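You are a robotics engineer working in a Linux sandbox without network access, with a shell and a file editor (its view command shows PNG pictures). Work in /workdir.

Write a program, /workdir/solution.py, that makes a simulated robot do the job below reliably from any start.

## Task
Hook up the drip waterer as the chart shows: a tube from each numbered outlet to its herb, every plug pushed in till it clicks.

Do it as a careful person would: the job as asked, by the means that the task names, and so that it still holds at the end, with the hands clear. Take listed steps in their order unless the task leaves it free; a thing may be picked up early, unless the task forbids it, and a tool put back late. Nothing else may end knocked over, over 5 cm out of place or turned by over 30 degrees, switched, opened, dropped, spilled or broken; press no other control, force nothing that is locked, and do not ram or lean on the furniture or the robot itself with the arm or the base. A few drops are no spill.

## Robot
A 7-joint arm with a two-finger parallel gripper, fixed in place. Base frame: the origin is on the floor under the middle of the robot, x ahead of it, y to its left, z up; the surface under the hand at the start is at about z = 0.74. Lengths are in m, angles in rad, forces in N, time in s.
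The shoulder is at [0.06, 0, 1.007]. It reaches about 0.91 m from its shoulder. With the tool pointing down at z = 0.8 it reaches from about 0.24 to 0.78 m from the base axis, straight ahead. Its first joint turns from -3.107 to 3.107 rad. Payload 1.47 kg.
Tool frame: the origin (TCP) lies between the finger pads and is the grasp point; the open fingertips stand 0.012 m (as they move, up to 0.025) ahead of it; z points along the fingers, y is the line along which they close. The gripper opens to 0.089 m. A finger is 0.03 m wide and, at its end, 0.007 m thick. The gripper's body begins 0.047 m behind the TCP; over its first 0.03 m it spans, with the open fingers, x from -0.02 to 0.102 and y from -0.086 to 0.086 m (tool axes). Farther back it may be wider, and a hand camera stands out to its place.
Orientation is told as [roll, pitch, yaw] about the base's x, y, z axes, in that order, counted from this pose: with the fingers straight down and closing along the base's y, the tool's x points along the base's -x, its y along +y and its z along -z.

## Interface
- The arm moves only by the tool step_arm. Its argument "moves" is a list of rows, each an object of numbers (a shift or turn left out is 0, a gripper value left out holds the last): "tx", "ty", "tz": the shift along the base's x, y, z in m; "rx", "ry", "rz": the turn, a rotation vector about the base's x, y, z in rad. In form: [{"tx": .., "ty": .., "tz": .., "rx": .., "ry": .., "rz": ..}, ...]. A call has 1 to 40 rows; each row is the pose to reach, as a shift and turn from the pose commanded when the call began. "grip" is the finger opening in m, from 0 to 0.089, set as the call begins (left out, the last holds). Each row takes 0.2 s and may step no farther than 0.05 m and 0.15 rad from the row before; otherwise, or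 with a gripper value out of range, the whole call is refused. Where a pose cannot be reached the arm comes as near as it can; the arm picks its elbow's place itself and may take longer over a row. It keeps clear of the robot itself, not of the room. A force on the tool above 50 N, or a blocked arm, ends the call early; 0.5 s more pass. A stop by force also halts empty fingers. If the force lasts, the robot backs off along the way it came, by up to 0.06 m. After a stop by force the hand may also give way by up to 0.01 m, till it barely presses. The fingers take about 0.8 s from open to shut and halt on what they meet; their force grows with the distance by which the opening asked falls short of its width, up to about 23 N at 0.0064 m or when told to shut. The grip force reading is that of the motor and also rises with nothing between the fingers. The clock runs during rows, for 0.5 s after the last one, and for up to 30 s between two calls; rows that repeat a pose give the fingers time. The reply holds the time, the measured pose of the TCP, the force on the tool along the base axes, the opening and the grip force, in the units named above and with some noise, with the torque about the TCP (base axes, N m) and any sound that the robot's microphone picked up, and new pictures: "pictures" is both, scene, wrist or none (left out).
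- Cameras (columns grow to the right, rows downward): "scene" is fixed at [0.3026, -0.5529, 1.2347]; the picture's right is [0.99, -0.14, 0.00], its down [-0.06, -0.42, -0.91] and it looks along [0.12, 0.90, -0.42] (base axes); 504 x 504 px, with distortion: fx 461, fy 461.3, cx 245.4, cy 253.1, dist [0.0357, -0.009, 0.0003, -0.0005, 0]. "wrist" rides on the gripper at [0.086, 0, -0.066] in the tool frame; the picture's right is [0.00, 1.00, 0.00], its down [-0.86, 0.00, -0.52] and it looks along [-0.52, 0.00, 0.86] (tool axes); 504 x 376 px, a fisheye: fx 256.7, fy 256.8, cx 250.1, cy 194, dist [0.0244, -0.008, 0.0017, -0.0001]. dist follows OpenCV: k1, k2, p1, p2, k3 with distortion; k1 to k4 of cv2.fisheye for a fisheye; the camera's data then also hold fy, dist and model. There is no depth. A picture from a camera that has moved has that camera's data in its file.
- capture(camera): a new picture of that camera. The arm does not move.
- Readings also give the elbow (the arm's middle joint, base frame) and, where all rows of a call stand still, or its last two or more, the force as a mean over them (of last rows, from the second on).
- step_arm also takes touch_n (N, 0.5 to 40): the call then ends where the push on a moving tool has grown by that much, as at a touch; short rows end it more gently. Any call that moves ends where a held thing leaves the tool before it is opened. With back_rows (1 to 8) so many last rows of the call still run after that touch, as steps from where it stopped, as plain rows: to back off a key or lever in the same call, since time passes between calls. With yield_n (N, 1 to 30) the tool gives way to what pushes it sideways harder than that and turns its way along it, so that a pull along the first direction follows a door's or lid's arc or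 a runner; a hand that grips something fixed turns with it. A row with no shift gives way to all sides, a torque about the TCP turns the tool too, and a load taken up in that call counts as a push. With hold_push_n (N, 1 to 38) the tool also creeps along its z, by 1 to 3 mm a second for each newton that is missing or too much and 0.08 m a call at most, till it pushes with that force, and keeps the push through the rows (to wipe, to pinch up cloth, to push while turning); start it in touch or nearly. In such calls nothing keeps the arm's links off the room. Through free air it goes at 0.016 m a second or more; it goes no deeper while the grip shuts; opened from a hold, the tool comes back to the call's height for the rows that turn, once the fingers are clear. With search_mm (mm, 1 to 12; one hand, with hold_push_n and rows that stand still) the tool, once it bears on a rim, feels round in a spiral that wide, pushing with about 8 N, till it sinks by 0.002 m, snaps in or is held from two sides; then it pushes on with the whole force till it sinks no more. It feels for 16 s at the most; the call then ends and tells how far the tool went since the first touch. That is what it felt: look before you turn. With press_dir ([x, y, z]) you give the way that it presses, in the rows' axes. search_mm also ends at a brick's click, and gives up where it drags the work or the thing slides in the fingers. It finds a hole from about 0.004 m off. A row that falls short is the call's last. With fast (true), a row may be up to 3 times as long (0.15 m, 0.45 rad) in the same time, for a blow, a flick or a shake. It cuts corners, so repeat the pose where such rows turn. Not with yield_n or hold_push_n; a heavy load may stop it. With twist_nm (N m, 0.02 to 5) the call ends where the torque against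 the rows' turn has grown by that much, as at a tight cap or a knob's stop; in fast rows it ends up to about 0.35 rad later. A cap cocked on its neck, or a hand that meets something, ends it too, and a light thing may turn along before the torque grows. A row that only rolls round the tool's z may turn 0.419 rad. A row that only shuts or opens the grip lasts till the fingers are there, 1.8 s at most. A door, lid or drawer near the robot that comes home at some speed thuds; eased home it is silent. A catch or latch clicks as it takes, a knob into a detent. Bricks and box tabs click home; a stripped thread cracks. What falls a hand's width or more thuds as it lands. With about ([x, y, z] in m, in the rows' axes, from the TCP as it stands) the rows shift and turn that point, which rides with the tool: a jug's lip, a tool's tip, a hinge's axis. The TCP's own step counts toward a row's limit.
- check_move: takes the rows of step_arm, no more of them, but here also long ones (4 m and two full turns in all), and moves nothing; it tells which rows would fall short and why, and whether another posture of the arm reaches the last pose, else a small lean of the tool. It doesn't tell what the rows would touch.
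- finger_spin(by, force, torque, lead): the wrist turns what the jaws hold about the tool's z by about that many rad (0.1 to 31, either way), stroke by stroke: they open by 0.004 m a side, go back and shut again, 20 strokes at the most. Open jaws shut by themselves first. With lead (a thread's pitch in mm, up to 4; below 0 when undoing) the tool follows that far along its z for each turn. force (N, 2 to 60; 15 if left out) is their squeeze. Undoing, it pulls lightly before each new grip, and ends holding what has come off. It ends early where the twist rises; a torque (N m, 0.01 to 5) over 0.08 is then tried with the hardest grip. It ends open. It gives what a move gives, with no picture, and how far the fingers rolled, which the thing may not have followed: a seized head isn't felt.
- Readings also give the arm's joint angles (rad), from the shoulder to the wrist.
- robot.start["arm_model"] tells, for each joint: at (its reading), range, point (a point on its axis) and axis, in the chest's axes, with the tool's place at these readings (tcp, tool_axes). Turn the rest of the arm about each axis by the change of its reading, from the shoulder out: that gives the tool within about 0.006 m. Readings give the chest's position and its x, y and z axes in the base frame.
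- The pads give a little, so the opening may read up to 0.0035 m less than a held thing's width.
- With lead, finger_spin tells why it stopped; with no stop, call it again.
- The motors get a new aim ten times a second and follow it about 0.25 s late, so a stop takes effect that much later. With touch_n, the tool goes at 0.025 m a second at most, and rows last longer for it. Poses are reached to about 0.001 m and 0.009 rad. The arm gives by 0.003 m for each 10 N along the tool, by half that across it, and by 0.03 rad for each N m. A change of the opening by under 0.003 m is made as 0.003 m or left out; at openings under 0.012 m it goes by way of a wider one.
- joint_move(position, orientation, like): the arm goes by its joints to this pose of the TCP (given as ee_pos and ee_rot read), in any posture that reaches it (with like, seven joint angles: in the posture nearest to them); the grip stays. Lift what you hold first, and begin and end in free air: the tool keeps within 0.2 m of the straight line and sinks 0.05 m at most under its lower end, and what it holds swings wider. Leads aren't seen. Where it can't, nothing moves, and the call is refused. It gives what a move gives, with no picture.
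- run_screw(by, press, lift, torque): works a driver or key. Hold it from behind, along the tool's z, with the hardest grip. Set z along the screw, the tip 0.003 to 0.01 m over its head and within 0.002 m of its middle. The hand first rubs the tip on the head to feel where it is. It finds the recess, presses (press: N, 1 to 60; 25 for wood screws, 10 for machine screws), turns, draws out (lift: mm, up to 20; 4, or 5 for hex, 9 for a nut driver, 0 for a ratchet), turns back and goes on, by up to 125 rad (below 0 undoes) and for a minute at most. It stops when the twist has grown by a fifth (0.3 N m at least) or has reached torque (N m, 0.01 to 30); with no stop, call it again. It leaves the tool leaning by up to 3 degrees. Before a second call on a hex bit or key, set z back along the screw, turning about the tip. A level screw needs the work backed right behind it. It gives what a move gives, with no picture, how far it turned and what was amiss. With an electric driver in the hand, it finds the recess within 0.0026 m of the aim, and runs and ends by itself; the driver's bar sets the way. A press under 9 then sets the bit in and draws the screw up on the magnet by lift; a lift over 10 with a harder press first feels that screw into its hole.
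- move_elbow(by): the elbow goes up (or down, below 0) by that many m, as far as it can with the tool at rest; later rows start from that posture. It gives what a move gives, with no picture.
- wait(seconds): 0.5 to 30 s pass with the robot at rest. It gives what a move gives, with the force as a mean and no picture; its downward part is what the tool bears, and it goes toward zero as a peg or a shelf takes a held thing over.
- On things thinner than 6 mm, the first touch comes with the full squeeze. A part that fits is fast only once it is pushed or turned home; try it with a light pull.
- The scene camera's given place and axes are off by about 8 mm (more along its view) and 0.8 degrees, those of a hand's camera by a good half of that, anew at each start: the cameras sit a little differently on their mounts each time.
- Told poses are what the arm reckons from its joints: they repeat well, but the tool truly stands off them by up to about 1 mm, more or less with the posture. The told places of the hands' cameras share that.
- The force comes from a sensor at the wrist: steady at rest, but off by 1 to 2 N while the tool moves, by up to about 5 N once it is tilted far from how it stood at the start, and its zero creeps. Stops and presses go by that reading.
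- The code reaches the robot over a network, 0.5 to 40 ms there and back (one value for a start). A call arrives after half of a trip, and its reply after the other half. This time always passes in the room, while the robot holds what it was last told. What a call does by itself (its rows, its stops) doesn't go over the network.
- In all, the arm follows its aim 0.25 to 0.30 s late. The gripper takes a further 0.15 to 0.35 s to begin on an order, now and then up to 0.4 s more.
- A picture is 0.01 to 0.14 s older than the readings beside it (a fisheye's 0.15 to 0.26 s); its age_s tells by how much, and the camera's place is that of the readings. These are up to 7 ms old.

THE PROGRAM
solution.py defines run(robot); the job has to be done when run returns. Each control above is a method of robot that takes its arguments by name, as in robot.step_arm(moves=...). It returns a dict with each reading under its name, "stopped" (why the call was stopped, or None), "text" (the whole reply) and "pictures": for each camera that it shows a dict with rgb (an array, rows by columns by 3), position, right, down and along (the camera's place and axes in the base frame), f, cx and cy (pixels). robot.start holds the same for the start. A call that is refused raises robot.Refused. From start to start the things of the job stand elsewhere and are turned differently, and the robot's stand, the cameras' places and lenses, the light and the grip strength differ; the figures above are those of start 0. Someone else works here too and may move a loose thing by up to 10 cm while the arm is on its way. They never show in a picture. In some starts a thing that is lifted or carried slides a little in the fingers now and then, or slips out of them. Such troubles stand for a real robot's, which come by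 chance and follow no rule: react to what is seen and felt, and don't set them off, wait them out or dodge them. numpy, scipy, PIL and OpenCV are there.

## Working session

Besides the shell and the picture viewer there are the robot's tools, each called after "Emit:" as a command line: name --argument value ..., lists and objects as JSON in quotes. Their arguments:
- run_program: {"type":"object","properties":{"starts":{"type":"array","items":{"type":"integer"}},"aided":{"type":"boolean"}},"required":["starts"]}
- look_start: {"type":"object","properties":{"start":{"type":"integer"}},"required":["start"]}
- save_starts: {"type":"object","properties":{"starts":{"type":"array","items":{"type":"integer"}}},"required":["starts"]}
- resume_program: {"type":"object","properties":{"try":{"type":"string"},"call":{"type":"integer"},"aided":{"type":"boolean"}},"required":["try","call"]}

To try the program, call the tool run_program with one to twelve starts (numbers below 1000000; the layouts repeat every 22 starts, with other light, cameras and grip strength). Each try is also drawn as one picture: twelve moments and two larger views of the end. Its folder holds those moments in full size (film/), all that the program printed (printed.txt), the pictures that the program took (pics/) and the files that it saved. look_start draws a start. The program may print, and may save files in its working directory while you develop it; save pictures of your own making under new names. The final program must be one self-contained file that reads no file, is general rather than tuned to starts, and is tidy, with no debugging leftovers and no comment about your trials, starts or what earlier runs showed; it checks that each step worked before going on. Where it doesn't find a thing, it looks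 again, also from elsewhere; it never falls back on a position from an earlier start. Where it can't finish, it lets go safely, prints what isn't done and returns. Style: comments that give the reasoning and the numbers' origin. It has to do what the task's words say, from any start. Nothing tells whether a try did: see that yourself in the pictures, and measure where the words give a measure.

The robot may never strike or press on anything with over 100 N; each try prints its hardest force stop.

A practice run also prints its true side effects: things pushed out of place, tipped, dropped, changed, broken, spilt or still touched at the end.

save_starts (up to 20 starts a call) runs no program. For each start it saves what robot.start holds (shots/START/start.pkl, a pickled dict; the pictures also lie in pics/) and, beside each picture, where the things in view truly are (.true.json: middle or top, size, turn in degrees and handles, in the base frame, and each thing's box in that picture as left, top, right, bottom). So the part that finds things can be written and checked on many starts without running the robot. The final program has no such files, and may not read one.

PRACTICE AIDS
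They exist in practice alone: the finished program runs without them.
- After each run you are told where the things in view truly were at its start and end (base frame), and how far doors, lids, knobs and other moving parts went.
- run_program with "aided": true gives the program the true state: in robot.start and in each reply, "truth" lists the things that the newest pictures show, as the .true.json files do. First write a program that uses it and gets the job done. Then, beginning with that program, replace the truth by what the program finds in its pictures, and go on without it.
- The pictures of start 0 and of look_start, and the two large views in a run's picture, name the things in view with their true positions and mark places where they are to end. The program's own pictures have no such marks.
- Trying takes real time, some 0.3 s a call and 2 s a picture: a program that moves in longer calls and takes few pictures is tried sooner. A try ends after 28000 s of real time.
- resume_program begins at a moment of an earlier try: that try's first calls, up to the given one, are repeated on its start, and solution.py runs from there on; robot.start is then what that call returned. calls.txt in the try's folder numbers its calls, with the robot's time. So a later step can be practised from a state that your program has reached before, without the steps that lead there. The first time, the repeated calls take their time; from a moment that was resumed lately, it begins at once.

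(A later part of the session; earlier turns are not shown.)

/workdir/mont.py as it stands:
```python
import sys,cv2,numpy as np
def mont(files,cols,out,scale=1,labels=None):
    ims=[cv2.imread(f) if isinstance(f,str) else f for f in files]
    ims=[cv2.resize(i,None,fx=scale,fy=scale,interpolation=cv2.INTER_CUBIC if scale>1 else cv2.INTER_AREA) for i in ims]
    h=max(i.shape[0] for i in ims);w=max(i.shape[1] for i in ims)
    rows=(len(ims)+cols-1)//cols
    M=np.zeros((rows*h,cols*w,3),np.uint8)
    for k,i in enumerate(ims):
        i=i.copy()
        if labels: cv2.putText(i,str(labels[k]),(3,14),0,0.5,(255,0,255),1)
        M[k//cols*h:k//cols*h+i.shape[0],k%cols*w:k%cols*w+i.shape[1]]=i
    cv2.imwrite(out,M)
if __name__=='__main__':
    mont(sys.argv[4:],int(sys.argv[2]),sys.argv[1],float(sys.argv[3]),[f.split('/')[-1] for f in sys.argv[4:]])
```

View /workdir/v/a.png

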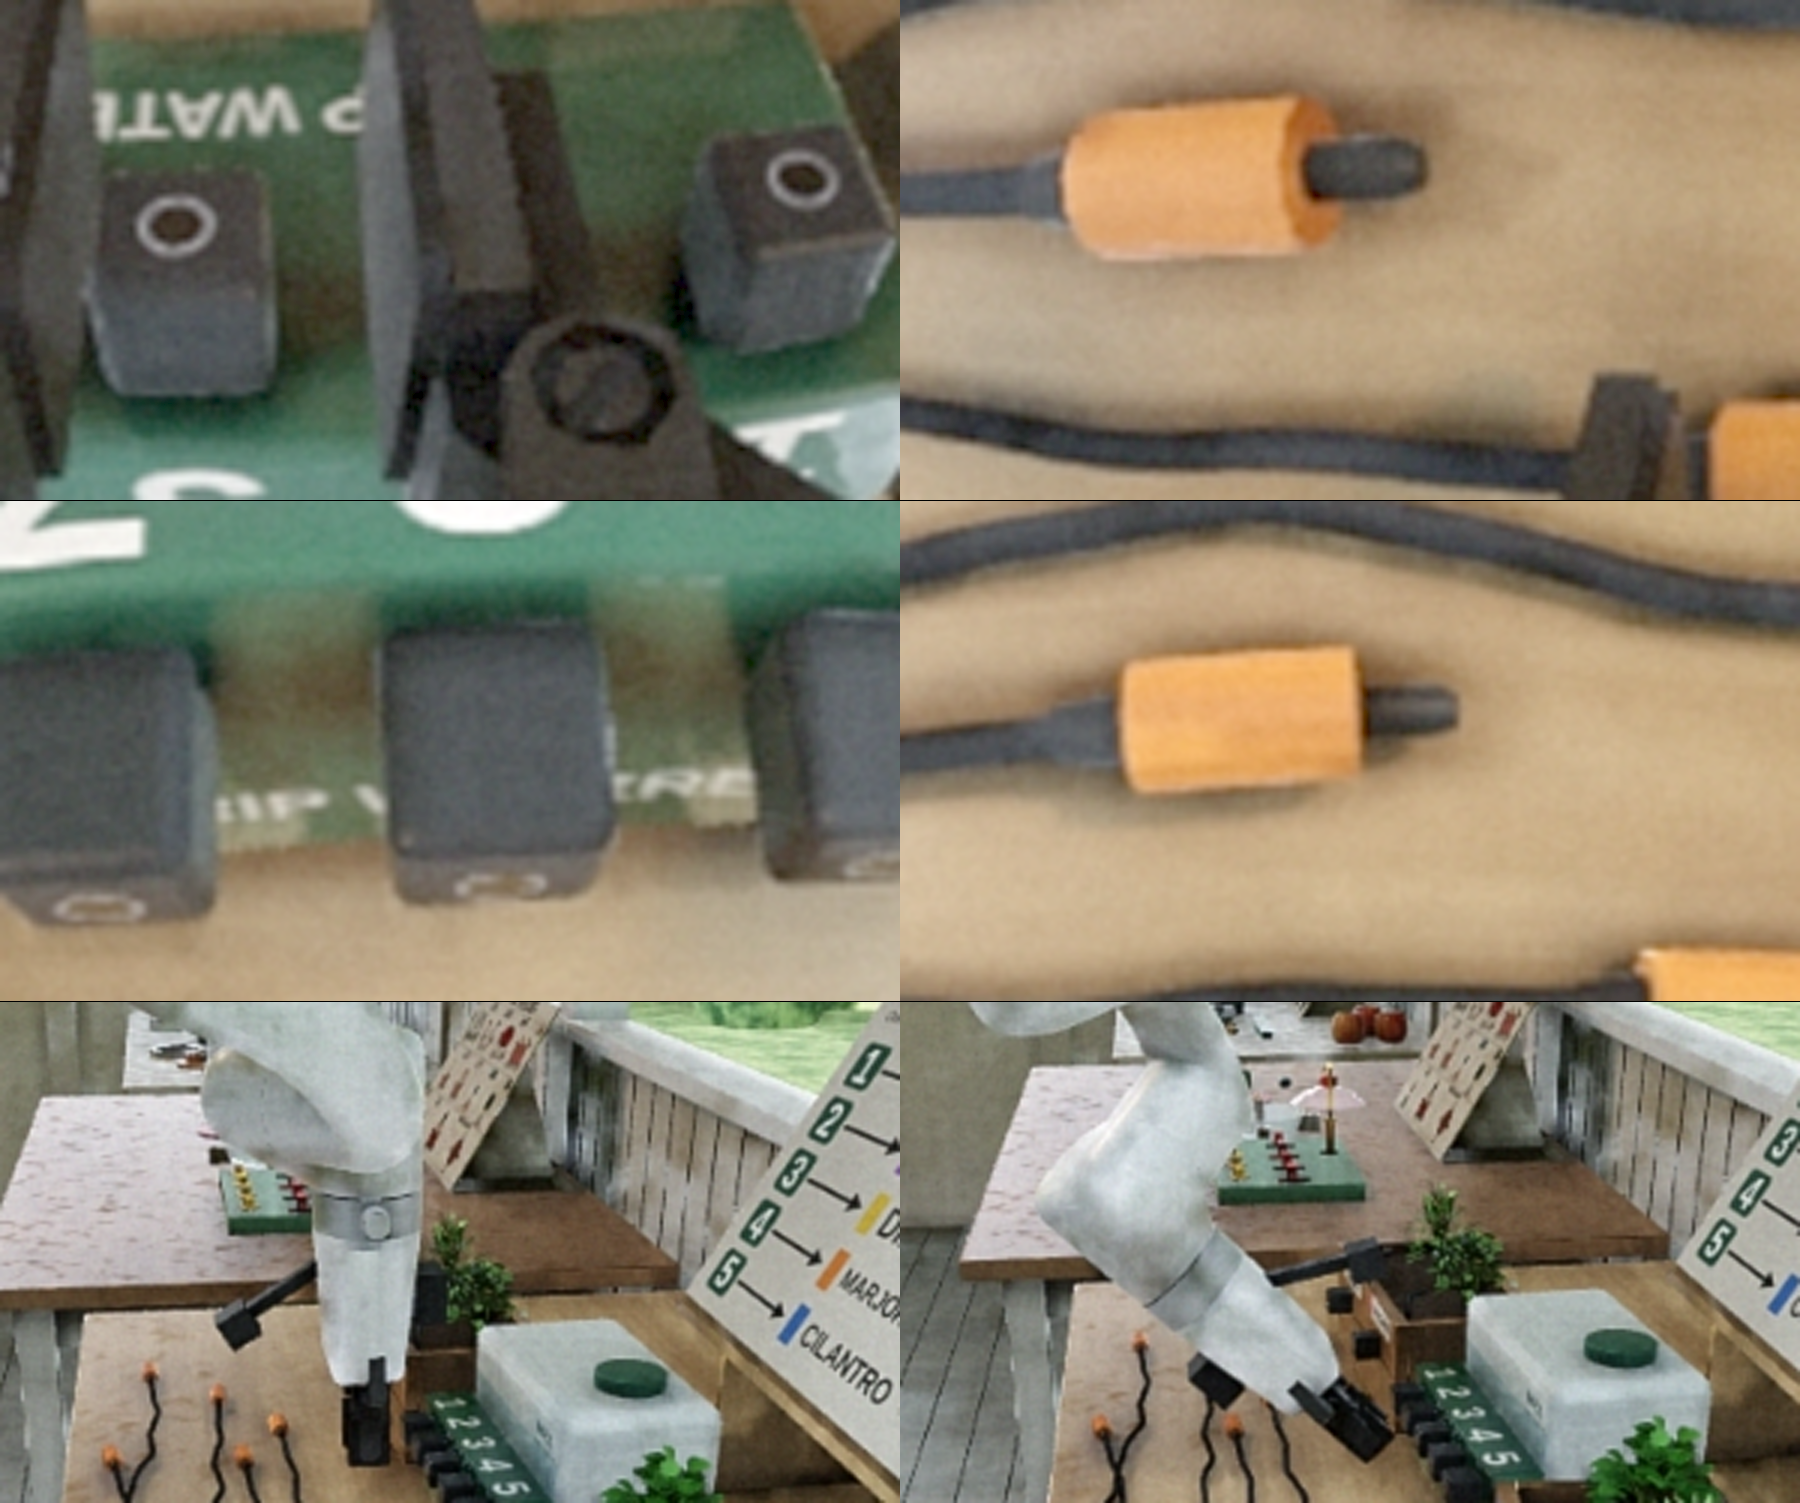

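```bash
cd /workdir; cat > lib0.py <<'E'
import numpy as np, cv2, json, pickle
from scipy.spatial.transform import Rotation as Rot
from scipy.optimize import least_squares
R0=np.diag([-1.,1,-1])
def rot(r): return Rot.from_euler('xyz',r['ee_rot']).as_matrix()@R0
def ori(yaw,tilt,back=True):
    """plug heading yaw, tool leaning back by tilt; camera behind or ahead"""
    R=Rot.from_euler('z',yaw,degrees=True).as_matrix()@Rot.from_euler('y',-tilt,degrees=True).as_matrix()@R0
    return R if back else R@np.diag([-1.,-1,1])
class Cam:
    def __init__(s,p,d=np.zeros(6)):
        s.p=p; R=np.array([p['right'],p['down'],p['along']]).T
        u,_,vt=np.linalg.svd(R); s.Rt=u@vt; s.tt=np.array(p['position'],float); s.fix(d)
        s.f=np.array([p['f'],p['fy']]); s.c=np.array([p['cx'],p['cy']]); s.k=np.array(p['dist']); s.rgb=p.get('rgb')
    def fix(s,d):
        s.R=s.Rt@Rot.from_rotvec(d[:3]).as_matrix(); s.t=s.tt+s.Rt@d[3:6]; return s
    def proj(s,P):
        q=(np.asarray(P)-s.t)@s.R; r=np.hypot(q[...,0],q[...,1])+1e-12
        th=np.arctan2(r,q[...,2]); t2=th*th;k=s.k
        if s.p['model']!='fisheye':
            x=q[...,:2]/q[...,2:]; r2=(x*x).sum(-1,keepdims=True); return x*(1+k[0]*r2+k[1]*r2*r2)*s.f+s.c
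        td=th*(1+t2*(k[0]+t2*(k[1]+t2*(k[2]+t2*k[3]))))
        return q[...,:2]*(td/r)[...,None]*s.f+s.c
    def ray(s,uv):
        m=(np.asarray(uv,float)-s.c)/s.f; td=np.linalg.norm(m,axis=-1)+1e-12; th=td.copy();k=s.k
        for _ in range(8):
            t2=th*th; th=td/(1+t2*(k[0]+t2*(k[1]+t2*(k[2]+t2*k[3]))))
        return np.concatenate([m*(np.sin(th)/td)[...,None],np.cos(th)[...,None]],-1)@s.R.T
    def onz(s,uv,z):
        d=s.ray(uv); return s.t+d*((z-s.t[2])/d[...,2])[...,None]
def load(f):
    p=json.load(open(f.replace('.png','.json'))); p['rgb']=cv2.imread(f)[...,::-1].copy(); return p
class A:
    def __init__(s,robot):
        s.robot=robot; s.r=robot.start; s.v=True
    def show(s,tag=''):
        r=s.r
        extra=[l for l in r['text'].split('\n') if not l.startswith(('clock','ee_','wrist_f','moment','opening','finger_f','joint','elbow','chest'))]
        if s.v: print(tag,r['clock'],r['ee_pos'],r['ee_rot'],'F',r['wrist_force'],'M',r['moment'],r['opening'],r['finger_force'],np.round(r['joint angles'],2).tolist(),r['stopped'],extra)
    def go(s,p,R,step=.045,still=1,tag='',**k):
        p0=np.array(s.r['ee_pos']); Rr=rot(s.r)
        d=np.array(p)-p0; w=Rot.from_matrix(R@Rr.T).as_rotvec()
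        n=int(max(1,np.ceil(max(np.linalg.norm(d)/step,np.linalg.norm(w)/.14))))
        rows=[dict(zip(('tx','ty','tz','rx','ry','rz'),map(float,np.r_[d,w]*min(i+1,n)/n))) for i in range(min(40,n+still))]
        s.r=s.robot.step_arm(moves=rows,**k); s.show(tag); return s.r
    def rel(s,d,n=1,still=1,tag='',**k):
        rows=[dict(zip(('tx','ty','tz'),map(float,np.array(d)*min(i+1,n)/n))) for i in range(n+still)]
        s.r=s.robot.step_arm(moves=rows,**k); s.show(tag); return s.r
    def jm(s,p,R,like=None):
        e=Rot.from_matrix(R@R0).as_euler('xyz')
        k={} if like is None else dict(like=list(map(float,like)))
        s.r=s.robot.joint_move(position=list(map(float,p)),orientation=list(map(float,e)),**k); s.show('jm')
E
cat > solution.py <<'E'
import sys; sys.path.insert(0,'/workdir')
from lib0 import *
def run(robot):
    a=A(robot)
    W=dict(pictures='wrist',still=2)
    a.go([.40,.45,.98],ori(0,0),**W)
    a.go([.38,.55,.86],ori(20,10),**W)
    a.go([.43,.55,.86],ori(0,25),**W)
    a.go([.43,.46,.86],ori(0,25),**W)
    a.go([.44,.36,.87],ori(0,35),**W)
    a.go([.44,.30,.87],ori(-20,25),**W)
    a.go([.42,.20,.86],ori(-30,10),**W)
    a.go([.42,.12,.86],ori(-40,25),**W)
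    a.go([.40,.0,.86],ori(-40,10),**W)
    a.go([.35,.05,.90],ori(-90,0),**W)
    a.go([.35,.3,1.0],ori(-90,0),**W)
    a.go([.35,.0,.95],ori(0,20,False),**W)
    a.go([.38,.0,.82],ori(0,40,False),**W)
    a.go([.35,.55,.95],ori(0,20,False),**W)
    a.go([.35,.60,.85],ori(90,25,False),**W)
    a.go([.38,.45,.80],ori(0,55,False),**W)
    a.go([.38,.33,.80],ori(0,55,False),**W)
    # small-step behaviour
    a.go([.40,.33,.90],ori(0,25,False),still=2)
    for i in range(6): a.rel([0.0005,0,0])
    for i in range(3): a.rel([0,0,0])
    for i in range(4): a.rel([0,0,-0.0005])
    for i in range(4): a.rel([0,0,0.0005])
    # table touch
    a.go([.44,.3,.79],ori(90,0,False),grip=0.022)
    a.rel([0,0,-.04],n=16,touch_n=3,tag='touch')
    a.rel([0,0,0],tag='rest',pictures='wrist')
    a.rel([0,0,0.005],tag='up')
    a.rel([0,0,0.0],tag='close',grip=0.013,still=4)
    a.rel([0,0,-.01],n=10,touch_n=3,tag='touch')
    a.rel([0,0,0],tag='rest',pictures='wrist')
    a.rel([0,0,0.05],n=2,tag='up')
E
```

```text
(no output)
```

Emit:
run_program --starts '[0]'

```text
start 0: the program ran to its end; ended at 69 s after 43 calls; force stops 0; side effects: none; picture: runs/005_start0/film.png
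truly, at the start (base frame, m): drip tube middle [0.283, 0.233, 0.743]; tube plug middle [0.245, 0.529, 0.747], turned 9.0 degrees; tube plug middle [0.302, -0.064, 0.747], turned -176.0 degrees; drip tube middle [0.259, 0.435, 0.745]; tube plug middle [0.278, 0.731, 0.747], turned 3.0 degrees; tube plug middle [0.237, 0.138, 0.747], turned -180.0 degrees; drip tube middle [0.327, 0.364, 0.743]; tube plug middle [0.343, 0.662, 0.747], turned -3.0 degrees; tube plug middle [0.312, 0.066, 0.747], turned 177.0 degrees; drip tube middle [0.374, 0.219, 0.743]; tube plug middle [0.357, 0.517, 0.747], turned 3.0 degrees; tube plug middle [0.391, -0.079, 0.747], turned -176.0 degrees; drip tube middle [0.405, 0.284, 0.743]; tube plug middle [0.394, 0.582, 0.747], turned 2.0 degrees; tube plug middle [0.415, -0.015, 0.747], turned -177.0 degrees; drip waterer middle [0.578, 0.358, 0.816], turned -86.0 degrees
truly, at the end (base frame, m): drip tube middle [0.283, 0.233, 0.743]; tube plug middle [0.245, 0.529, 0.747], turned 9.0 degrees; tube plug middle [0.302, -0.064, 0.747], turned -176.0 degrees; drip tube middle [0.259, 0.435, 0.745]; tube plug middle [0.278, 0.731, 0.747], turned 3.0 degrees; tube plug middle [0.237, 0.138, 0.747], turned -180.0 degrees; drip tube middle [0.327, 0.364, 0.743]; tube plug middle [0.343, 0.662, 0.747], turned -3.0 degrees; tube plug middle [0.312, 0.066, 0.747], turned 177.0 degrees; drip tube middle [0.374, 0.219, 0.743]; tube plug middle [0.357, 0.517, 0.747], turned 3.0 degrees; tube plug middle [0.391, -0.079, 0.747], turned -176.0 degrees; drip tube middle [0.405, 0.284, 0.743]; tube plug middle [0.394, 0.582, 0.747], turned 2.0 degrees; tube plug middle [0.415, -0.015, 0.747], turned -177.0 degrees; drip waterer middle [0.578, 0.358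, 0.816], turned -86.0 degrees
 2.39, -0.65, 0.59, 1.37] None []
 53.8 [0.404, 0.3304, 0.8998] [0.002, 0.445, -3.141] F [-0.8, 0.0, 0.4] M [0.0, -0.07, -0.01] 0.0888 0.1 [1.16, -0.04, -0.3, 2.39, -0.65, 0.59, 1.36] None []
 54.7 [0.404, 0.3303, 0.8997] [0.002, 0.443, -3.142] F [-0.9, 0.0, 0.3] M [0.0, -0.1, 0.0] 0.0888 0.0 [1.16, -0.04, -0.3, 2.39, -0.65, 0.59, 1.36] None []
 55.7 [0.4039, 0.3304, 0.9007] [0.001, 0.445, -3.142] F [-0.5, -0.1, 0.8] M [0.0, -0.02, 0.0] 0.0888 0.1 [1.16, -0.04, -0.3, 2.38, -0.65, 0.59, 1.36] None []
 58.8 [0.4396, 0.2994, 0.7895] [0.004, -0.005, -1.575] F [-0.1, -0.7, -0.2] M [0.09, -0.01, 0.01] 0.0225 0.1 [0.89, 0.34, -0.22, 2.18, 0.11, 0.63, -0.98] None []
touch 60.8 [0.44, 0.2993, 0.7779] [0.006, -0.005, -1.576] F [-0.4, -0.2, 0.1] M [0.01, -0.05, -0.01] 0.0225 0.0 [0.88, 0.36, -0.22, 2.19, 0.12, 0.6, -0.98] stopped in row 7: the force on the tool changed by as much as was asked; the commanded pose now lies on the row's line, as far along as the tool got ["stopped in row 7: the force on the tool changed by as much as was asked; the commanded pose now lies on the row's line, as far along as the tool got"]
rest 61.8 [0.4402, 0.2993, 0.778] [0.006, -0.005, -1.576] F [-0.3, -0.2, -0.1] M [0.0, -0.04, 0.0] 0.0225 0.1 [0.88, 0.36, -0.22, 2.19, 0.12, 0.6, -0.98] None ['mean force: [-0.37, -0.17, 0.02]']
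up 62.7 [0.4402, 0.2992, 0.7828] [0.004, -0.005, -1.576] F [-0.2, -0.1, -0.5] M [0.0, -0.02, -0.01] 0.0225 0.0 [0.88, 0.35, -0.22, 2.19, 0.12, 0.61, -0.98] None []
close 64.7 [0.4402, 0.2992, 0.7828] [0.004, -0.005, -1.576] F [-0.1, 0.1, -0.4] M [-0.02, -0.01, 0.0] 0.0132 0.1 [0.88, 0.35, -0.22, 2.19, 0.12, 0.62, -0.98] None ['mean force: [-0.1, -0.05, -0.4]']
touch 66.9 [0.4403, 0.2991, 0.7772] [0.006, -0.005, -1.576] F [-0.4, -0.7, 0.4] M [0.08, -0.02, 0.0] 0.0132 0.1 [0.88, 0.36, -0.21, 2.19, 0.12, 0.6, -0.98] stopped in row 9: the force on the tool changed by as much as was asked; the commanded pose now lies on the row's line, as far along as the tool got ["stopped in row 9: the force on the tool changed by as much as was asked; the commanded pose now lies on the row's line, as far along as the tool got"]
rest 67.9 [0.4405, 0.2991, 0.7773] [0.006, -0.005, -1.576] F [0.1, -0.7, 0.0] M [0.07, 0.03, -0.02] 0.0132 0.0 [0.88, 0.36, -0.21, 2.19, 0.12, 0.6, -0.98] None ['mean force: [-0.12, -0.76, 0.13]']
up 69.0 [0.4397, 0.2994, 0.8274] [0.004, -0.005, -1.576] F [0.2, -0.2, -0.3] M [0.02, 0.03, 0.0] 0.0132 0.2 [0.89, 0.25, -0.22, 2.17, 0.07, 0.73, -0.95] None []
```

```bash
cd /workdir; head -36 runs/005_start0/printed.txt | cut -c1-190; ls runs/005_start0/pics/*wrist.png | wc -l;  python3 mont.py v/a.png 4 1 $(ls runs/005_start0/pics/*wrist.png)
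```

```text
 1.8 [0.4004, 0.4495, 0.9798] [0.0, 0.0, 0.0] F [0.2, -0.3, -0.5] M [0.05, 0.02, 0.0] 0.0888 0.1 [0.89, 0.31, 0.04, 1.61, -0.01, 1.23, -2.21] None ['mean force: [0.4, -0.13, -0.51]']
 3.5 [0.3799, 0.5504, 0.8603] [0.004, -0.173, 0.351] F [0.4, 0.1, 0.1] M [-0.02, 0.06, 0.0] 0.0888 0.0 [1.03, 0.57, 0.05, 1.6, -0.19, 0.84, -2.3] None ['mean force: [0.31, 0.33, -0.11]']
 5.3 [0.4294, 0.5506, 0.8596] [-0.007, -0.44, 0.002] F [-0.5, 0.0, 0.6] M [0.0, -0.03, 0.0] 0.0888 0.1 [1.21, 0.64, -0.17, 1.56, -0.42, 0.79, -1.78] None ['mean force: [-0.22, 0.03, 0.62]']
 6.8 [0.4302, 0.4591, 0.8603] [0.005, -0.435, -0.002] F [-0.3, -0.1, 0.4] M [0.01, -0.01, 0.01] 0.0888 0.0 [1.16, 0.39, -0.2, 1.95, -0.5, 0.62, -1.77] None ['mean force: [-0.46, -0.38, 0.46]
 8.4 [0.4396, 0.3605, 0.8694] [0.0, -0.607, -0.002] F [-1.0, -0.1, 1.1] M [0.02, -0.02, 0.01] 0.0888 0.1 [1.21, 0.16, -0.36, 2.29, -0.97, 0.48, -1.45] None ['mean force: [-1.08, -0.52, 0.85]
 10.0 [0.4406, 0.3003, 0.8704] [-0.002, -0.436, -0.346] F [-0.4, 0.0, 0.0] M [0.01, -0.05, 0.01] 0.0888 0.1 [1.13, 0.1, -0.35, 2.3, -0.62, 0.65, -1.53] None ['mean force: [-0.43, -0.27, -0.1
 11.6 [0.4198, 0.2, 0.8603] [-0.004, -0.174, -0.525] F [0.0, -0.1, -0.1] M [0.01, -0.01, 0.0] 0.0888 0.0 [1.0, -0.08, -0.43, 2.48, -0.3, 0.68, -1.82] None ['mean force: [-0.18, -0.5, -0.2]']
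 13.1 [0.4198, 0.1197, 0.8598] [0.005, -0.44, -0.702] F [-0.6, -0.1, -0.1] M [0.01, -0.1, 0.03] 0.0888 0.0 [0.94, -0.22, -0.46, 2.64, -0.84, 0.7, -1.3] None ['mean force: [-0.21, -0.5, -0.26
 14.7 [0.3998, -0.0004, 0.8597] [0.0, -0.176, -0.7] F [0.2, -0.1, -0.3] M [0.01, 0.03, -0.01] 0.0888 0.0 [0.79, -0.47, -0.78, 2.73, -0.69, 0.74, -1.88] None ['mean force: [-0.07, -0.63, -0.2
 17.1 [0.3506, 0.0504, 0.9001] [0.001, -0.001, -1.569] F [0.7, -0.3, -0.3] M [0.06, 0.1, -0.01] 0.0888 0.1 [0.71, -0.61, -0.53, 2.72, -0.36, 0.99, -1.1] None ['mean force: [0.19, -0.12, -0.1
 19.2 [0.3498, 0.2996, 0.9996] [0.002, 0.004, -1.569] F [0.2, -0.8, -0.3] M [0.13, 0.03, -0.01] 0.0888 0.1 [1.03, -0.2, -0.21, 2.16, -0.04, 1.18, -0.73] None ['mean force: [0.27, -0.04, -0.2
 22.6 [0.3497, 0.0003, 0.9503] [-0.002, 0.351, -3.141] F [-0.4, -0.5, 0.3] M [0.07, -0.04, 0.02] 0.0888 0.0 [0.26, -1.0, -0.27, 2.92, -0.33, 0.87, 0.25] None ['mean force: [-0.45, -0.75, 0.1
 25.1 [0.3808, -0.0001, 0.8205] [-0.005, 0.691, 3.14] F [-1.3, -0.2, 1.0] M [0.02, -0.06, 0.02] 0.0888 0.1 [0.78, -0.61, -1.21, 2.96, -2.38, 0.32, 1.78] None ['mean force: [-1.11, -0.39, 0.6
 28.6 [0.3497, 0.5501, 0.9496] [0.004, 0.353, 3.14] F [-0.4, -0.4, -0.1] M [0.06, -0.06, 0.02] 0.0888 0.0 [1.46, 0.45, -0.34, 1.58, -0.22, 1.0, 1.27] None ['mean force: [-0.36, 0.24, 0.34]']
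 32.0 [0.3501, 0.5998, 0.8505] [0.002, 0.442, -1.571] F [0.3, -0.1, 1.8] M [-0.1, 0.05, 0.02] 0.0888 0.1 [0.79, 0.59, 0.34, 1.77, 0.08, 0.43, -0.6] None ['mean force: [0.08, -0.21, 1.71]']
 36.1 [0.3796, 0.4499, 0.7996] [0.001, 0.955, -3.133] F [-1.8, 0.2, 1.4] M [-0.01, 0.02, -0.03] 0.0888 0.1 [1.38, 0.49, -0.19, 2.11, -1.45, 0.79, 2.44] None ['mean force: [-1.62, -0.19, 1.48
 37.7 [0.3793, 0.3303, 0.7996] [0.002, 0.955, -3.14] F [-2.1, 0.2, 1.5] M [-0.02, 0.01, -0.02] 0.0888 0.1 [1.32, 0.26, -0.25, 2.48, -1.71, 0.76, 2.64] None ['mean force: [-1.93, -0.48, 1.49]
 39.4 [0.4006, 0.3298, 0.9003] [0.003, 0.443, -3.14] F [-0.6, -0.3, 0.3] M [0.02, -0.05, 0.03] 0.0888 0.1 [1.17, -0.04, -0.3, 2.39, -0.65, 0.6, 1.37] None ['mean force: [-0.42, -0.07, 0.56]'
 40.4 [0.4008, 0.3295, 0.9005] [0.002, 0.443, -3.141] F [-0.4, -0.2, 0.2] M [0.04, -0.03, 0.02] 0.0888 0.1 [1.16, -0.05, -0.3, 2.39, -0.65, 0.6, 1.37] None []
 41.4 [0.4018, 0.3295, 0.9007] [0.002, 0.443, -3.141] F [-0.6, -0.1, 0.2] M [0.02, -0.07, 0.0] 0.0888 0.0 [1.16, -0.04, -0.3, 2.39, -0.65, 0.59, 1.37] None []
 42.3 [0.4018, 0.3295, 0.9007] [0.002, 0.443, -3.141] F [-0.6, 0.0, 0.4] M [0.02, -0.05, 0.0] 0.0888 0.1 [1.16, -0.04, -0.3, 2.39, -0.65, 0.59, 1.37] None []
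 43.3 [0.4029, 0.3305, 0.9008] [0.002, 0.443, -3.141] F [-0.8, -0.1, 0.1] M [0.01, -0.11, 0.01] 0.0888 0.1 [1.16, -0.04, -0.3, 2.39, -0.65, 0.59, 1.36] None []
 44.2 [0.4029, 0.3305, 0.9008] [0.002, 0.443, -3.141] F [-0.8, -0.1, -0.1] M [0.01, -0.11, 0.01] 0.0888 0.1 [1.16, -0.04, -0.3, 2.39, -0.65, 0.59, 1.36] None []
 45.2 [0.4038, 0.3302, 0.9007] [0.002, 0.443, -3.141] F [-0.5, -0.1, 0.5] M [0.02, -0.04, 0.01] 0.0888 0.0 [1.16, -0.04, -0.3, 2.38, -0.65, 0.59, 1.36] None []
 46.1 [0.4038, 0.3303, 0.9007] [0.002, 0.443, -3.141] F [-0.6, -0.3, 0.5] M [0.04, -0.04, 0.02] 0.0888 0.1 [1.16, -0.04, -0.3, 2.38, -0.65, 0.59, 1.36] None ['mean force: [-0.54, -0.15, 0.41
 47.1 [0.4038, 0.3303, 0.9007] [0.002, 0.443, -3.141] F [-0.6, -0.2, 0.4] M [0.03, -0.06, 0.01] 0.0888 0.0 [1.16, -0.04, -0.3, 2.38, -0.65, 0.59, 1.36] None ['mean force: [-0.54, -0.17, 0.42
 48.0 [0.4038, 0.3303, 0.9007] [0.002, 0.443, -3.141] F [-0.6, -0.2, 0.3] M [0.03, -0.04, 0.02] 0.0888 0.0 [1.16, -0.04, -0.3, 2.38, -0.65, 0.59, 1.36] None ['mean force: [-0.56, -0.18, 0.4]
 49.0 [0.4039, 0.3301, 0.8996] [0.003, 0.443, -3.141] F [-0.7, -0.1, 0.6] M [0.02, -0.05, 0.01] 0.0888 0.0 [1.16, -0.04, -0.3, 2.39, -0.65, 0.59, 1.36] None []
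 50.0 [0.4039, 0.3302, 0.8997] [0.002, 0.443, -3.141] F [-0.7, 0.1, 0.7] M [0.0, -0.05, 0.0] 0.0888 0.1 [1.16, -0.04, -0.3, 2.39, -0.65, 0.59, 1.36] None []
 50.9 [0.4038, 0.33, 0.8985] [0.003, 0.443, -3.14] F [-0.4, 0.0, 0.6] M [0.0, -0.02, -0.01] 0.0888 0.0 [1.16, -0.04, -0.3, 2.39, -0.65, 0.59, 1.37] None []
 51.9 [0.4038, 0.33, 0.8986] [0.002, 0.443, -3.141] F [-0.4, 0.0, 0.6] M [0.0, -0.01, -0.01] 0.0888 0.0 [1.16, -0.04, -0.3, 2.39, -0.65, 0.59, 1.37] None []
 52.8 [0.4038, 0.33, 0.8986] [0.002, 0.443, -3.141] F [-0.5, 0.0, 0.7] M [0.0, -0.02, 0.0] 0.0888 0.1 [1.16, -0.04, -0.3, 2.39, -0.65, 0.59, 1.37] None []
 53.8 [0.404, 0.3304, 0.8998] [0.002, 0.445, -3.141] F [-0.8, 0.0, 0.4] M [0.0, -0.07, -0.01] 0.0888 0.1 [1.16, -0.04, -0.3, 2.39, -0.65, 0.59, 1.36] None []
 54.7 [0.404, 0.3303, 0.8997] [0.002, 0.443, -3.142] F [-0.9, 0.0, 0.3] M [0.0, -0.1, 0.0] 0.0888 0.0 [1.16, -0.04, -0.3, 2.39, -0.65, 0.59, 1.36] None []
 55.7 [0.4039, 0.3304, 0.9007] [0.001, 0.445, -3.142] F [-0.5, -0.1, 0.8] M [0.0, -0.02, 0.0] 0.0888 0.1 [1.16, -0.04, -0.3, 2.38, -0.65, 0.59, 1.36] None []
 58.8 [0.4396, 0.2994, 0.7895] [0.004, -0.005, -1.575] F [-0.1, -0.7, -0.2] M [0.09, -0.01, 0.01] 0.0225 0.1 [0.89, 0.34, -0.22, 2.18, 0.11, 0.63, -0.98] None []
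20
```

View /workdir/v/a.png

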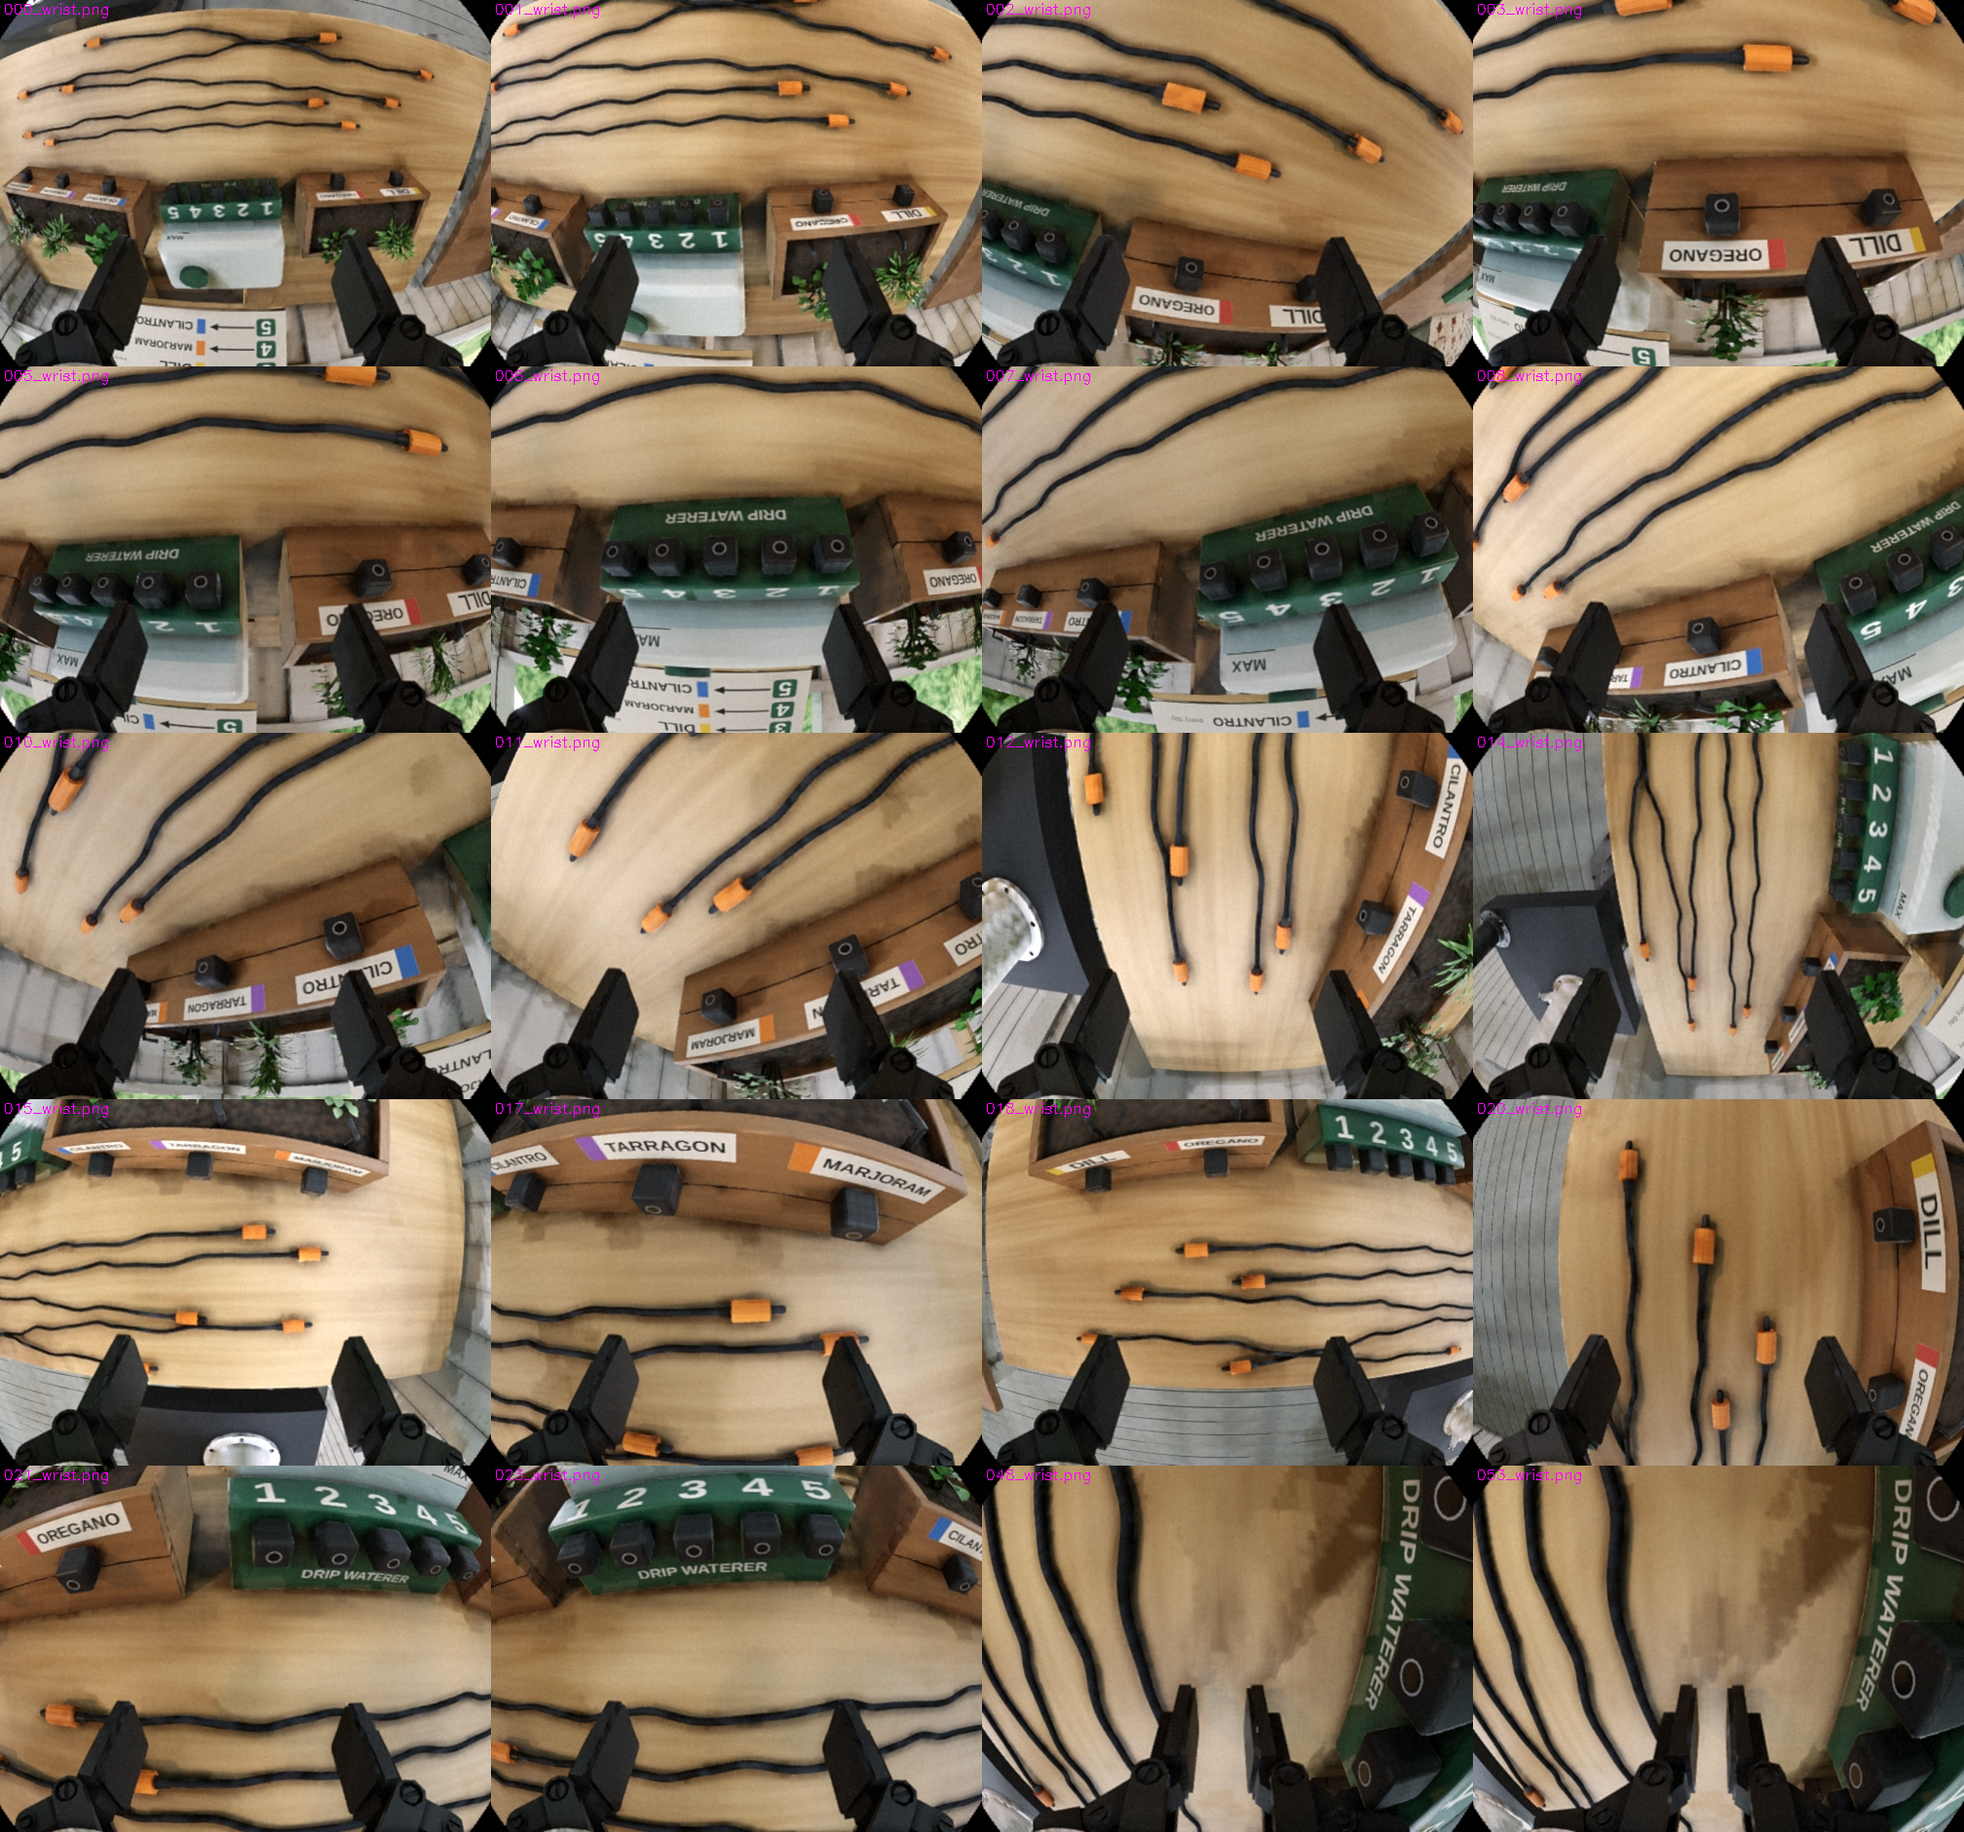

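```bash
cd /workdir; cat > t1.py <<'E'
from lib0 import *
import glob
from scipy import ndimage as ndi
fs=sorted(glob.glob('runs/005_start0/pics/*wrist.png'))[:18]
cams=[Cam(load(f)) for f in fs]
byn={f[-13:-10]:c for f,c in zip(fs,cams)}
def tri(obs):
    A=0;b=0
    for c,uv in obs:
        d=c.ray(uv);M=np.eye(3)-np.outer(d,d);A=A+M;b=b+M@c.t
    return np.linalg.solve(A,b)
k=2016/1988
def px(n,x,y): return byn[n],np.array([x*k%504,y*k%376])
S=[tri([px('006',847,553),px('005',204,596)]),tri([px('006',790,554),px('005',152,596)]),tri([px('006',729,555),px('007',1338,556)]),tri([px('006',671,560),px('007',1280,571)]),tri([px('006',623,566),px('007',1226,586)]),
tri([px('003',1744,208),px('005',383,577)]),tri([px('003',1910,200),px('001',919,194)]),tri([px('010',343,945),px('008',1724,641)]),tri([px('010',205,982),px('011',856,967)]),tri([px('011',720,1018),px('017',873,1244)])]
S=np.array(S);print(S.round(4))
def samp(g,uv): return ndi.map_coordinates(g,[uv[...,1],uv[...,0]],order=1,mode='constant',cval=255)
a=np.arange(24)*2*np.pi/24
def ring(c,P,yaw,R=0.0043):
    g=c.rgb.astype(float).mean(2); v=np.array([-np.sin(yaw),np.cos(yaw),0]);up=np.array([0,0,1.])
    o=np.arange(-16,16.01,.5)*0.0005*2
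    G=P+o[:,None,None]*v+o[None,:,None]*up
    circ=np.cos(a)[:,None]*v+np.sin(a)[:,None]*up
    def score(G):
        s=[samp(g,c.proj(G[...,None,:]+circ*r)) for r in (R-.0016,R,R+.0016)]
        return np.sqrt(np.clip(s[1]-np.maximum(s[0],s[2]),0,40)).mean(-1)-np.clip(np.maximum(s[0],s[2]).mean(-1)-70,0,100)/10
    sc=score(G);i=np.unravel_index(sc.argmax(),sc.shape);P=G[i]
    o=np.arange(-6,6.01)*0.0001
    G=P+o[:,None,None]*v+o[None,:,None]*up
    sc=samp(g,c.proj(G[...,None,:]+circ*R)).mean(-1);j=np.unravel_index(sc.argmax(),sc.shape)
    prof=[samp(g,c.proj(G[j]+circ*r)).mean() for r in np.arange(0,.011,.0005)]
    return c.proj(G[j]),score(G[j]),prof
yaws=np.radians([4]*5+[0]*2+[-7]*3)
obs=[]
for ci,c in enumerate(cams):
    for j,P in enumerate(S):
        if np.linalg.norm(P-c.t)>.25: continue
        uv,s,prof=ring(c,P,yaws[j])
        if s>2.6: obs.append((ci,j,uv))
        if s>4.6: print(ci,j,np.round(prof).astype(int))
PL=np.array([t['centre'] for t in json.load(open('shots/0/pics/000_wrist.true.json'))['things'] if t['name']=='tube plug'])
for ci,c in enumerate(cams):
    f=c.rgb.astype(float);o=(f[...,0]-f[...,2])/(f.sum(2)+30); m=(o>.35)&(f[...,0]>130)
    l,n=ndi.label(m)
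    for j,P in enumerate(PL):
        uv=c.proj(P)
        for i in range(1,n+1):
            yy,xx=np.nonzero(l==i)
            if len(xx)>60 and np.hypot(xx.mean()-uv[0],yy.mean()-uv[1])<10 and 30<xx.mean()<470 and 20<yy.mean()<235 and np.linalg.norm(P-c.t)>.15: obs.append((ci,10+j,np.array([xx.mean(),yy.mean()])))
X0=np.r_[S,PL]
def res(x):
    X=x[6:].reshape(-1,3); [c.fix(x[:6]) for c in cams]
    return np.concatenate([cams[ci].proj(X[j])-uv for ci,j,uv in obs]+[(X-X0).ravel()*10])
r=least_squares(res,np.r_[np.zeros(6),X0.ravel()],loss='soft_l1',f_scale=.5,x_scale=.001)
print(len(obs),r.x[:6].round(4));X=r.x[6:].reshape(-1,3);print(X.round(4));print((X[10:]-PL).round(4))
e=np.linalg.norm(res(r.x)[:2*len(obs)].reshape(-1,2),axis=1);print(np.round(e,1))
print(np.linalg.norm(np.diff(X[:10],axis=0),axis=1))
np.save('cal0.npy',r.x)
E
python3 t1.py
```

```text
[[ 0.4764  0.4304  0.8049]
 [ 0.4796  0.3911  0.8042]
 [ 0.4798  0.3515  0.8029]
 [ 0.4792  0.3126  0.8065]
 [ 0.4882  0.2715  0.8062]
 [ 0.4609  0.5544  0.8032]
 [ 0.4708  0.6919  0.7917]
 [ 0.4862  0.1479  0.8003]
 [ 0.4611  0.0418  0.8066]
 [ 0.4559 -0.0736  0.8034]]
2 0 [17 17 17 17 21 31 46 61 69 63 48 35 27 24 25 25 26 27 28 29 30 30]
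2 5 [15 14 13 13 15 28 46 65 71 64 48 33 27 25 25 26 27 28 30 32 34 37]
3 0 [25 25 24 24 27 36 51 67 79 74 59 45 36 33 32 33 34 35 36 37 37 36]
3 1 [25 25 25 27 31 41 55 69 79 75 62 50 41 37 35 35 36 36 37 37 38 37]
3 5 [18 17 17 15 14 21 46 79 96 85 56 35 29 29 29 29 30 31 32 34 36 38]
4 0 [18 17 16 14 13 19 37 61 76 69 49 33 25 25 26 26 26 27 27 27 28 28]
4 1 [15 15 15 14 15 24 41 61 73 69 54 39 31 29 29 30 31 32 34 36 37 36]
4 2 [17 17 17 17 20 28 43 58 68 62 47 35 29 27 27 27 27 28 29 31 31 31]
4 3 [13 13 14 16 22 31 44 56 60 57 46 36 30 27 26 27 28 29 30 31 31 32]
4 5 [13 13 13 13 14 22 40 61 74 69 51 35 27 26 26 26 26 27 29 33 36 39]
5 0 [13 12 12 12 12 19 39 65 80 73 51 34 27 27 27 27 27 27 28 29 30 31]
5 1 [16 16 15 14 12 18 37 64 83 77 55 35 25 25 25 25 25 25 26 26 26 26]
5 2 [15 15 14 13 13 21 42 68 83 74 51 31 25 25 26 26 26 26 27 28 29 30]
5 3 [14 14 13 13 13 21 39 61 73 62 43 29 25 25 25 26 26 27 28 30 31 30]
5 4 [15 15 14 13 14 21 35 54 68 65 51 36 28 26 27 27 28 29 30 32 34 36]
5 5 [19 19 19 21 26 37 50 65 73 67 56 46 41 37 36 36 37 38 41 45 50 53]
6 0 [14 13 13 12 13 20 38 61 74 65 45 30 24 24 24 25 25 26 27 28 30 31]
6 1 [12 12 12 12 11 13 27 49 66 60 40 24 20 20 20 20 21 21 22 24 25 27]
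6 2 [12 12 12 12 11 17 37 66 83 72 47 29 24 24 24 24 24 24 25 25 26 28]
6 3 [11 12 12 12 13 20 39 61 71 59 39 27 23 23 23 23 24 26 27 27 28 28]
6 4 [14 13 12 11 13 19 32 49 60 58 46 33 26 24 24 25 25 27 29 31 34 36]
7 2 [13 13 12 12 15 26 46 71 81 73 53 38 32 32 32 32 33 34 35 37 38 39]
7 3 [18 18 17 16 16 25 45 69 80 64 42 30 26 26 27 27 28 29 31 33 34 35]
7 4 [15 15 16 16 16 23 41 65 82 75 54 36 29 29 30 30 31 32 33 35 37 38]
7 7 [23 23 23 23 25 33 49 68 85 90 81 66 50 41 38 36 36 37 38 40 43 46]
8 7 [10 11 12 11 11 12 22 49 80 96 78 51 32 26 26 27 27 27 27 28 30 32]
8 8 [24 24 24 24 28 37 51 65 74 72 61 49 40 35 35 35 36 38 40 43 47 50]
9 8 [20 19 17 16 16 24 45 74 93 85 60 39 32 31 32 32 32 33 35 37 40 44]
9 9 [28 28 27 28 31 38 47 58 65 65 59 49 40 34 32 31 31 32 33 36 39 43]
10 7 [27 27 26 25 26 33 46 62 78 84 72 55 42 35 33 34 34 36 38 41 43 46]
10 8 [11 12 14 19 28 43 60 75 84 79 65 52 43 39 38 38 40 43 47 51 54 56]
15 5 [18 18 19 22 28 39 55 69 74 66 51 39 34 32 32 32 33 34 35 36 38 39]
15 6 [18 17 16 16 17 20 29 42 58 67 64 52 38 29 25 24 25 26 27 29 30 32]
16 0 [20 19 18 16 16 24 49 81 93 75 46 31 28 29 29 30 30 31 33 35 36 37]
16 1 [20 19 18 18 19 27 51 81 96 80 52 35 31 31 31 32 33 34 36 38 40 43]
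16 2 [22 21 21 22 27 37 58 80 86 69 50 39 36 36 36 37 38 39 40 41 44 48]
16 5 [20 20 20 21 23 32 52 75 85 70 51 38 32 31 31 32 36 40 44 47 50 55]
17 0 [18 18 17 17 19 29 48 69 75 59 41 30 27 26 27 28 30 31 32 32 32 33]
17 1 [19 19 17 17 17 26 49 79 92 75 48 34 30 30 31 31 32 33 33 33 33 34]
17 2 [18 18 17 17 17 24 48 79 90 69 41 29 28 28 28 28 28 28 28 29 30 33]
17 3 [21 20 18 16 17 28 54 80 79 55 33 25 26 26 26 26 26 28 29 30 31 34]
17 4 [18 18 18 17 17 25 42 67 80 68 46 30 26 27 28 28 29 31 34 36 38 40]
17 7 [22 22 22 22 25 33 44 59 72 73 64 53 44 38 36 36 37 40 43 47 50 53]
72 [ 0.0013  0.0019 -0.0042  0.002   0.0019  0.0057]
[[ 0.4795  0.4319  0.8017]
 [ 0.4821  0.3921  0.8016]
 [ 0.4845  0.3523  0.8016]
 [ 0.487   0.3124  0.8016]
 [ 0.4893  0.2726  0.8017]
 [ 0.4652  0.5555  0.8016]
 [ 0.4567  0.6752  0.8019]
 [ 0.4772  0.1514  0.8016]
 [ 0.4635  0.0425  0.802 ]
 [ 0.4494 -0.0656  0.803 ]
 [ 0.2442  0.5281  0.7468]
 [ 0.302  -0.064   0.747 ]
 [ 0.2779  0.7299  0.7515]
 [ 0.2373  0.1417  0.747 ]
 [ 0.3414  0.6614  0.7493]
 [ 0.3148  0.0685  0.7514]
 [ 0.3559  0.5154  0.7483]
 [ 0.3935 -0.0781  0.7467]
 [ 0.3928  0.5816  0.7471]
 [ 0.4149 -0.0114  0.7626]]
[[-0.0008 -0.0009 -0.0002]
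 [ 0.      0.      0.    ]
 [-0.0001 -0.0011  0.0045]
 [ 0.0003  0.0037  0.    ]
 [-0.0016 -0.0006  0.0023]
 [ 0.0028  0.0025  0.0044]
 [-0.0011 -0.0016  0.0013]
 [ 0.0025  0.0009 -0.0003]
 [-0.0012 -0.0004  0.0001]
 [-0.0001  0.0036  0.0156]]
[0.5 0.8 0.1 0.  0.3 0.2 0.3 0.1 0.1 0.2 0.2 0.5 0.3 0.  0.1 0.2 0.1 0.2
 0.2 0.4 0.3 0.3 0.4 0.3 0.3 0.5 0.1 0.6 0.4 0.  0.2 0.2 0.1 0.  0.5 0.2
 0.1 0.1 0.1 0.1 0.2 0.6 0.1 0.1 0.2 0.3 0.1 0.1 0.  0.4 0.7 0.5 0.1 1.4
 0.8 0.7 0.4 0.1 0.3 0.6 1.7 0.  0.5 2.1 0.  0.7 0.3 0.2 0.4 1.5 0.1 0.3]
[0.03988862 0.03993204 0.03991621 0.03987642 0.28393102 0.11991749
 0.52415422 0.10972572 0.10903157]
```

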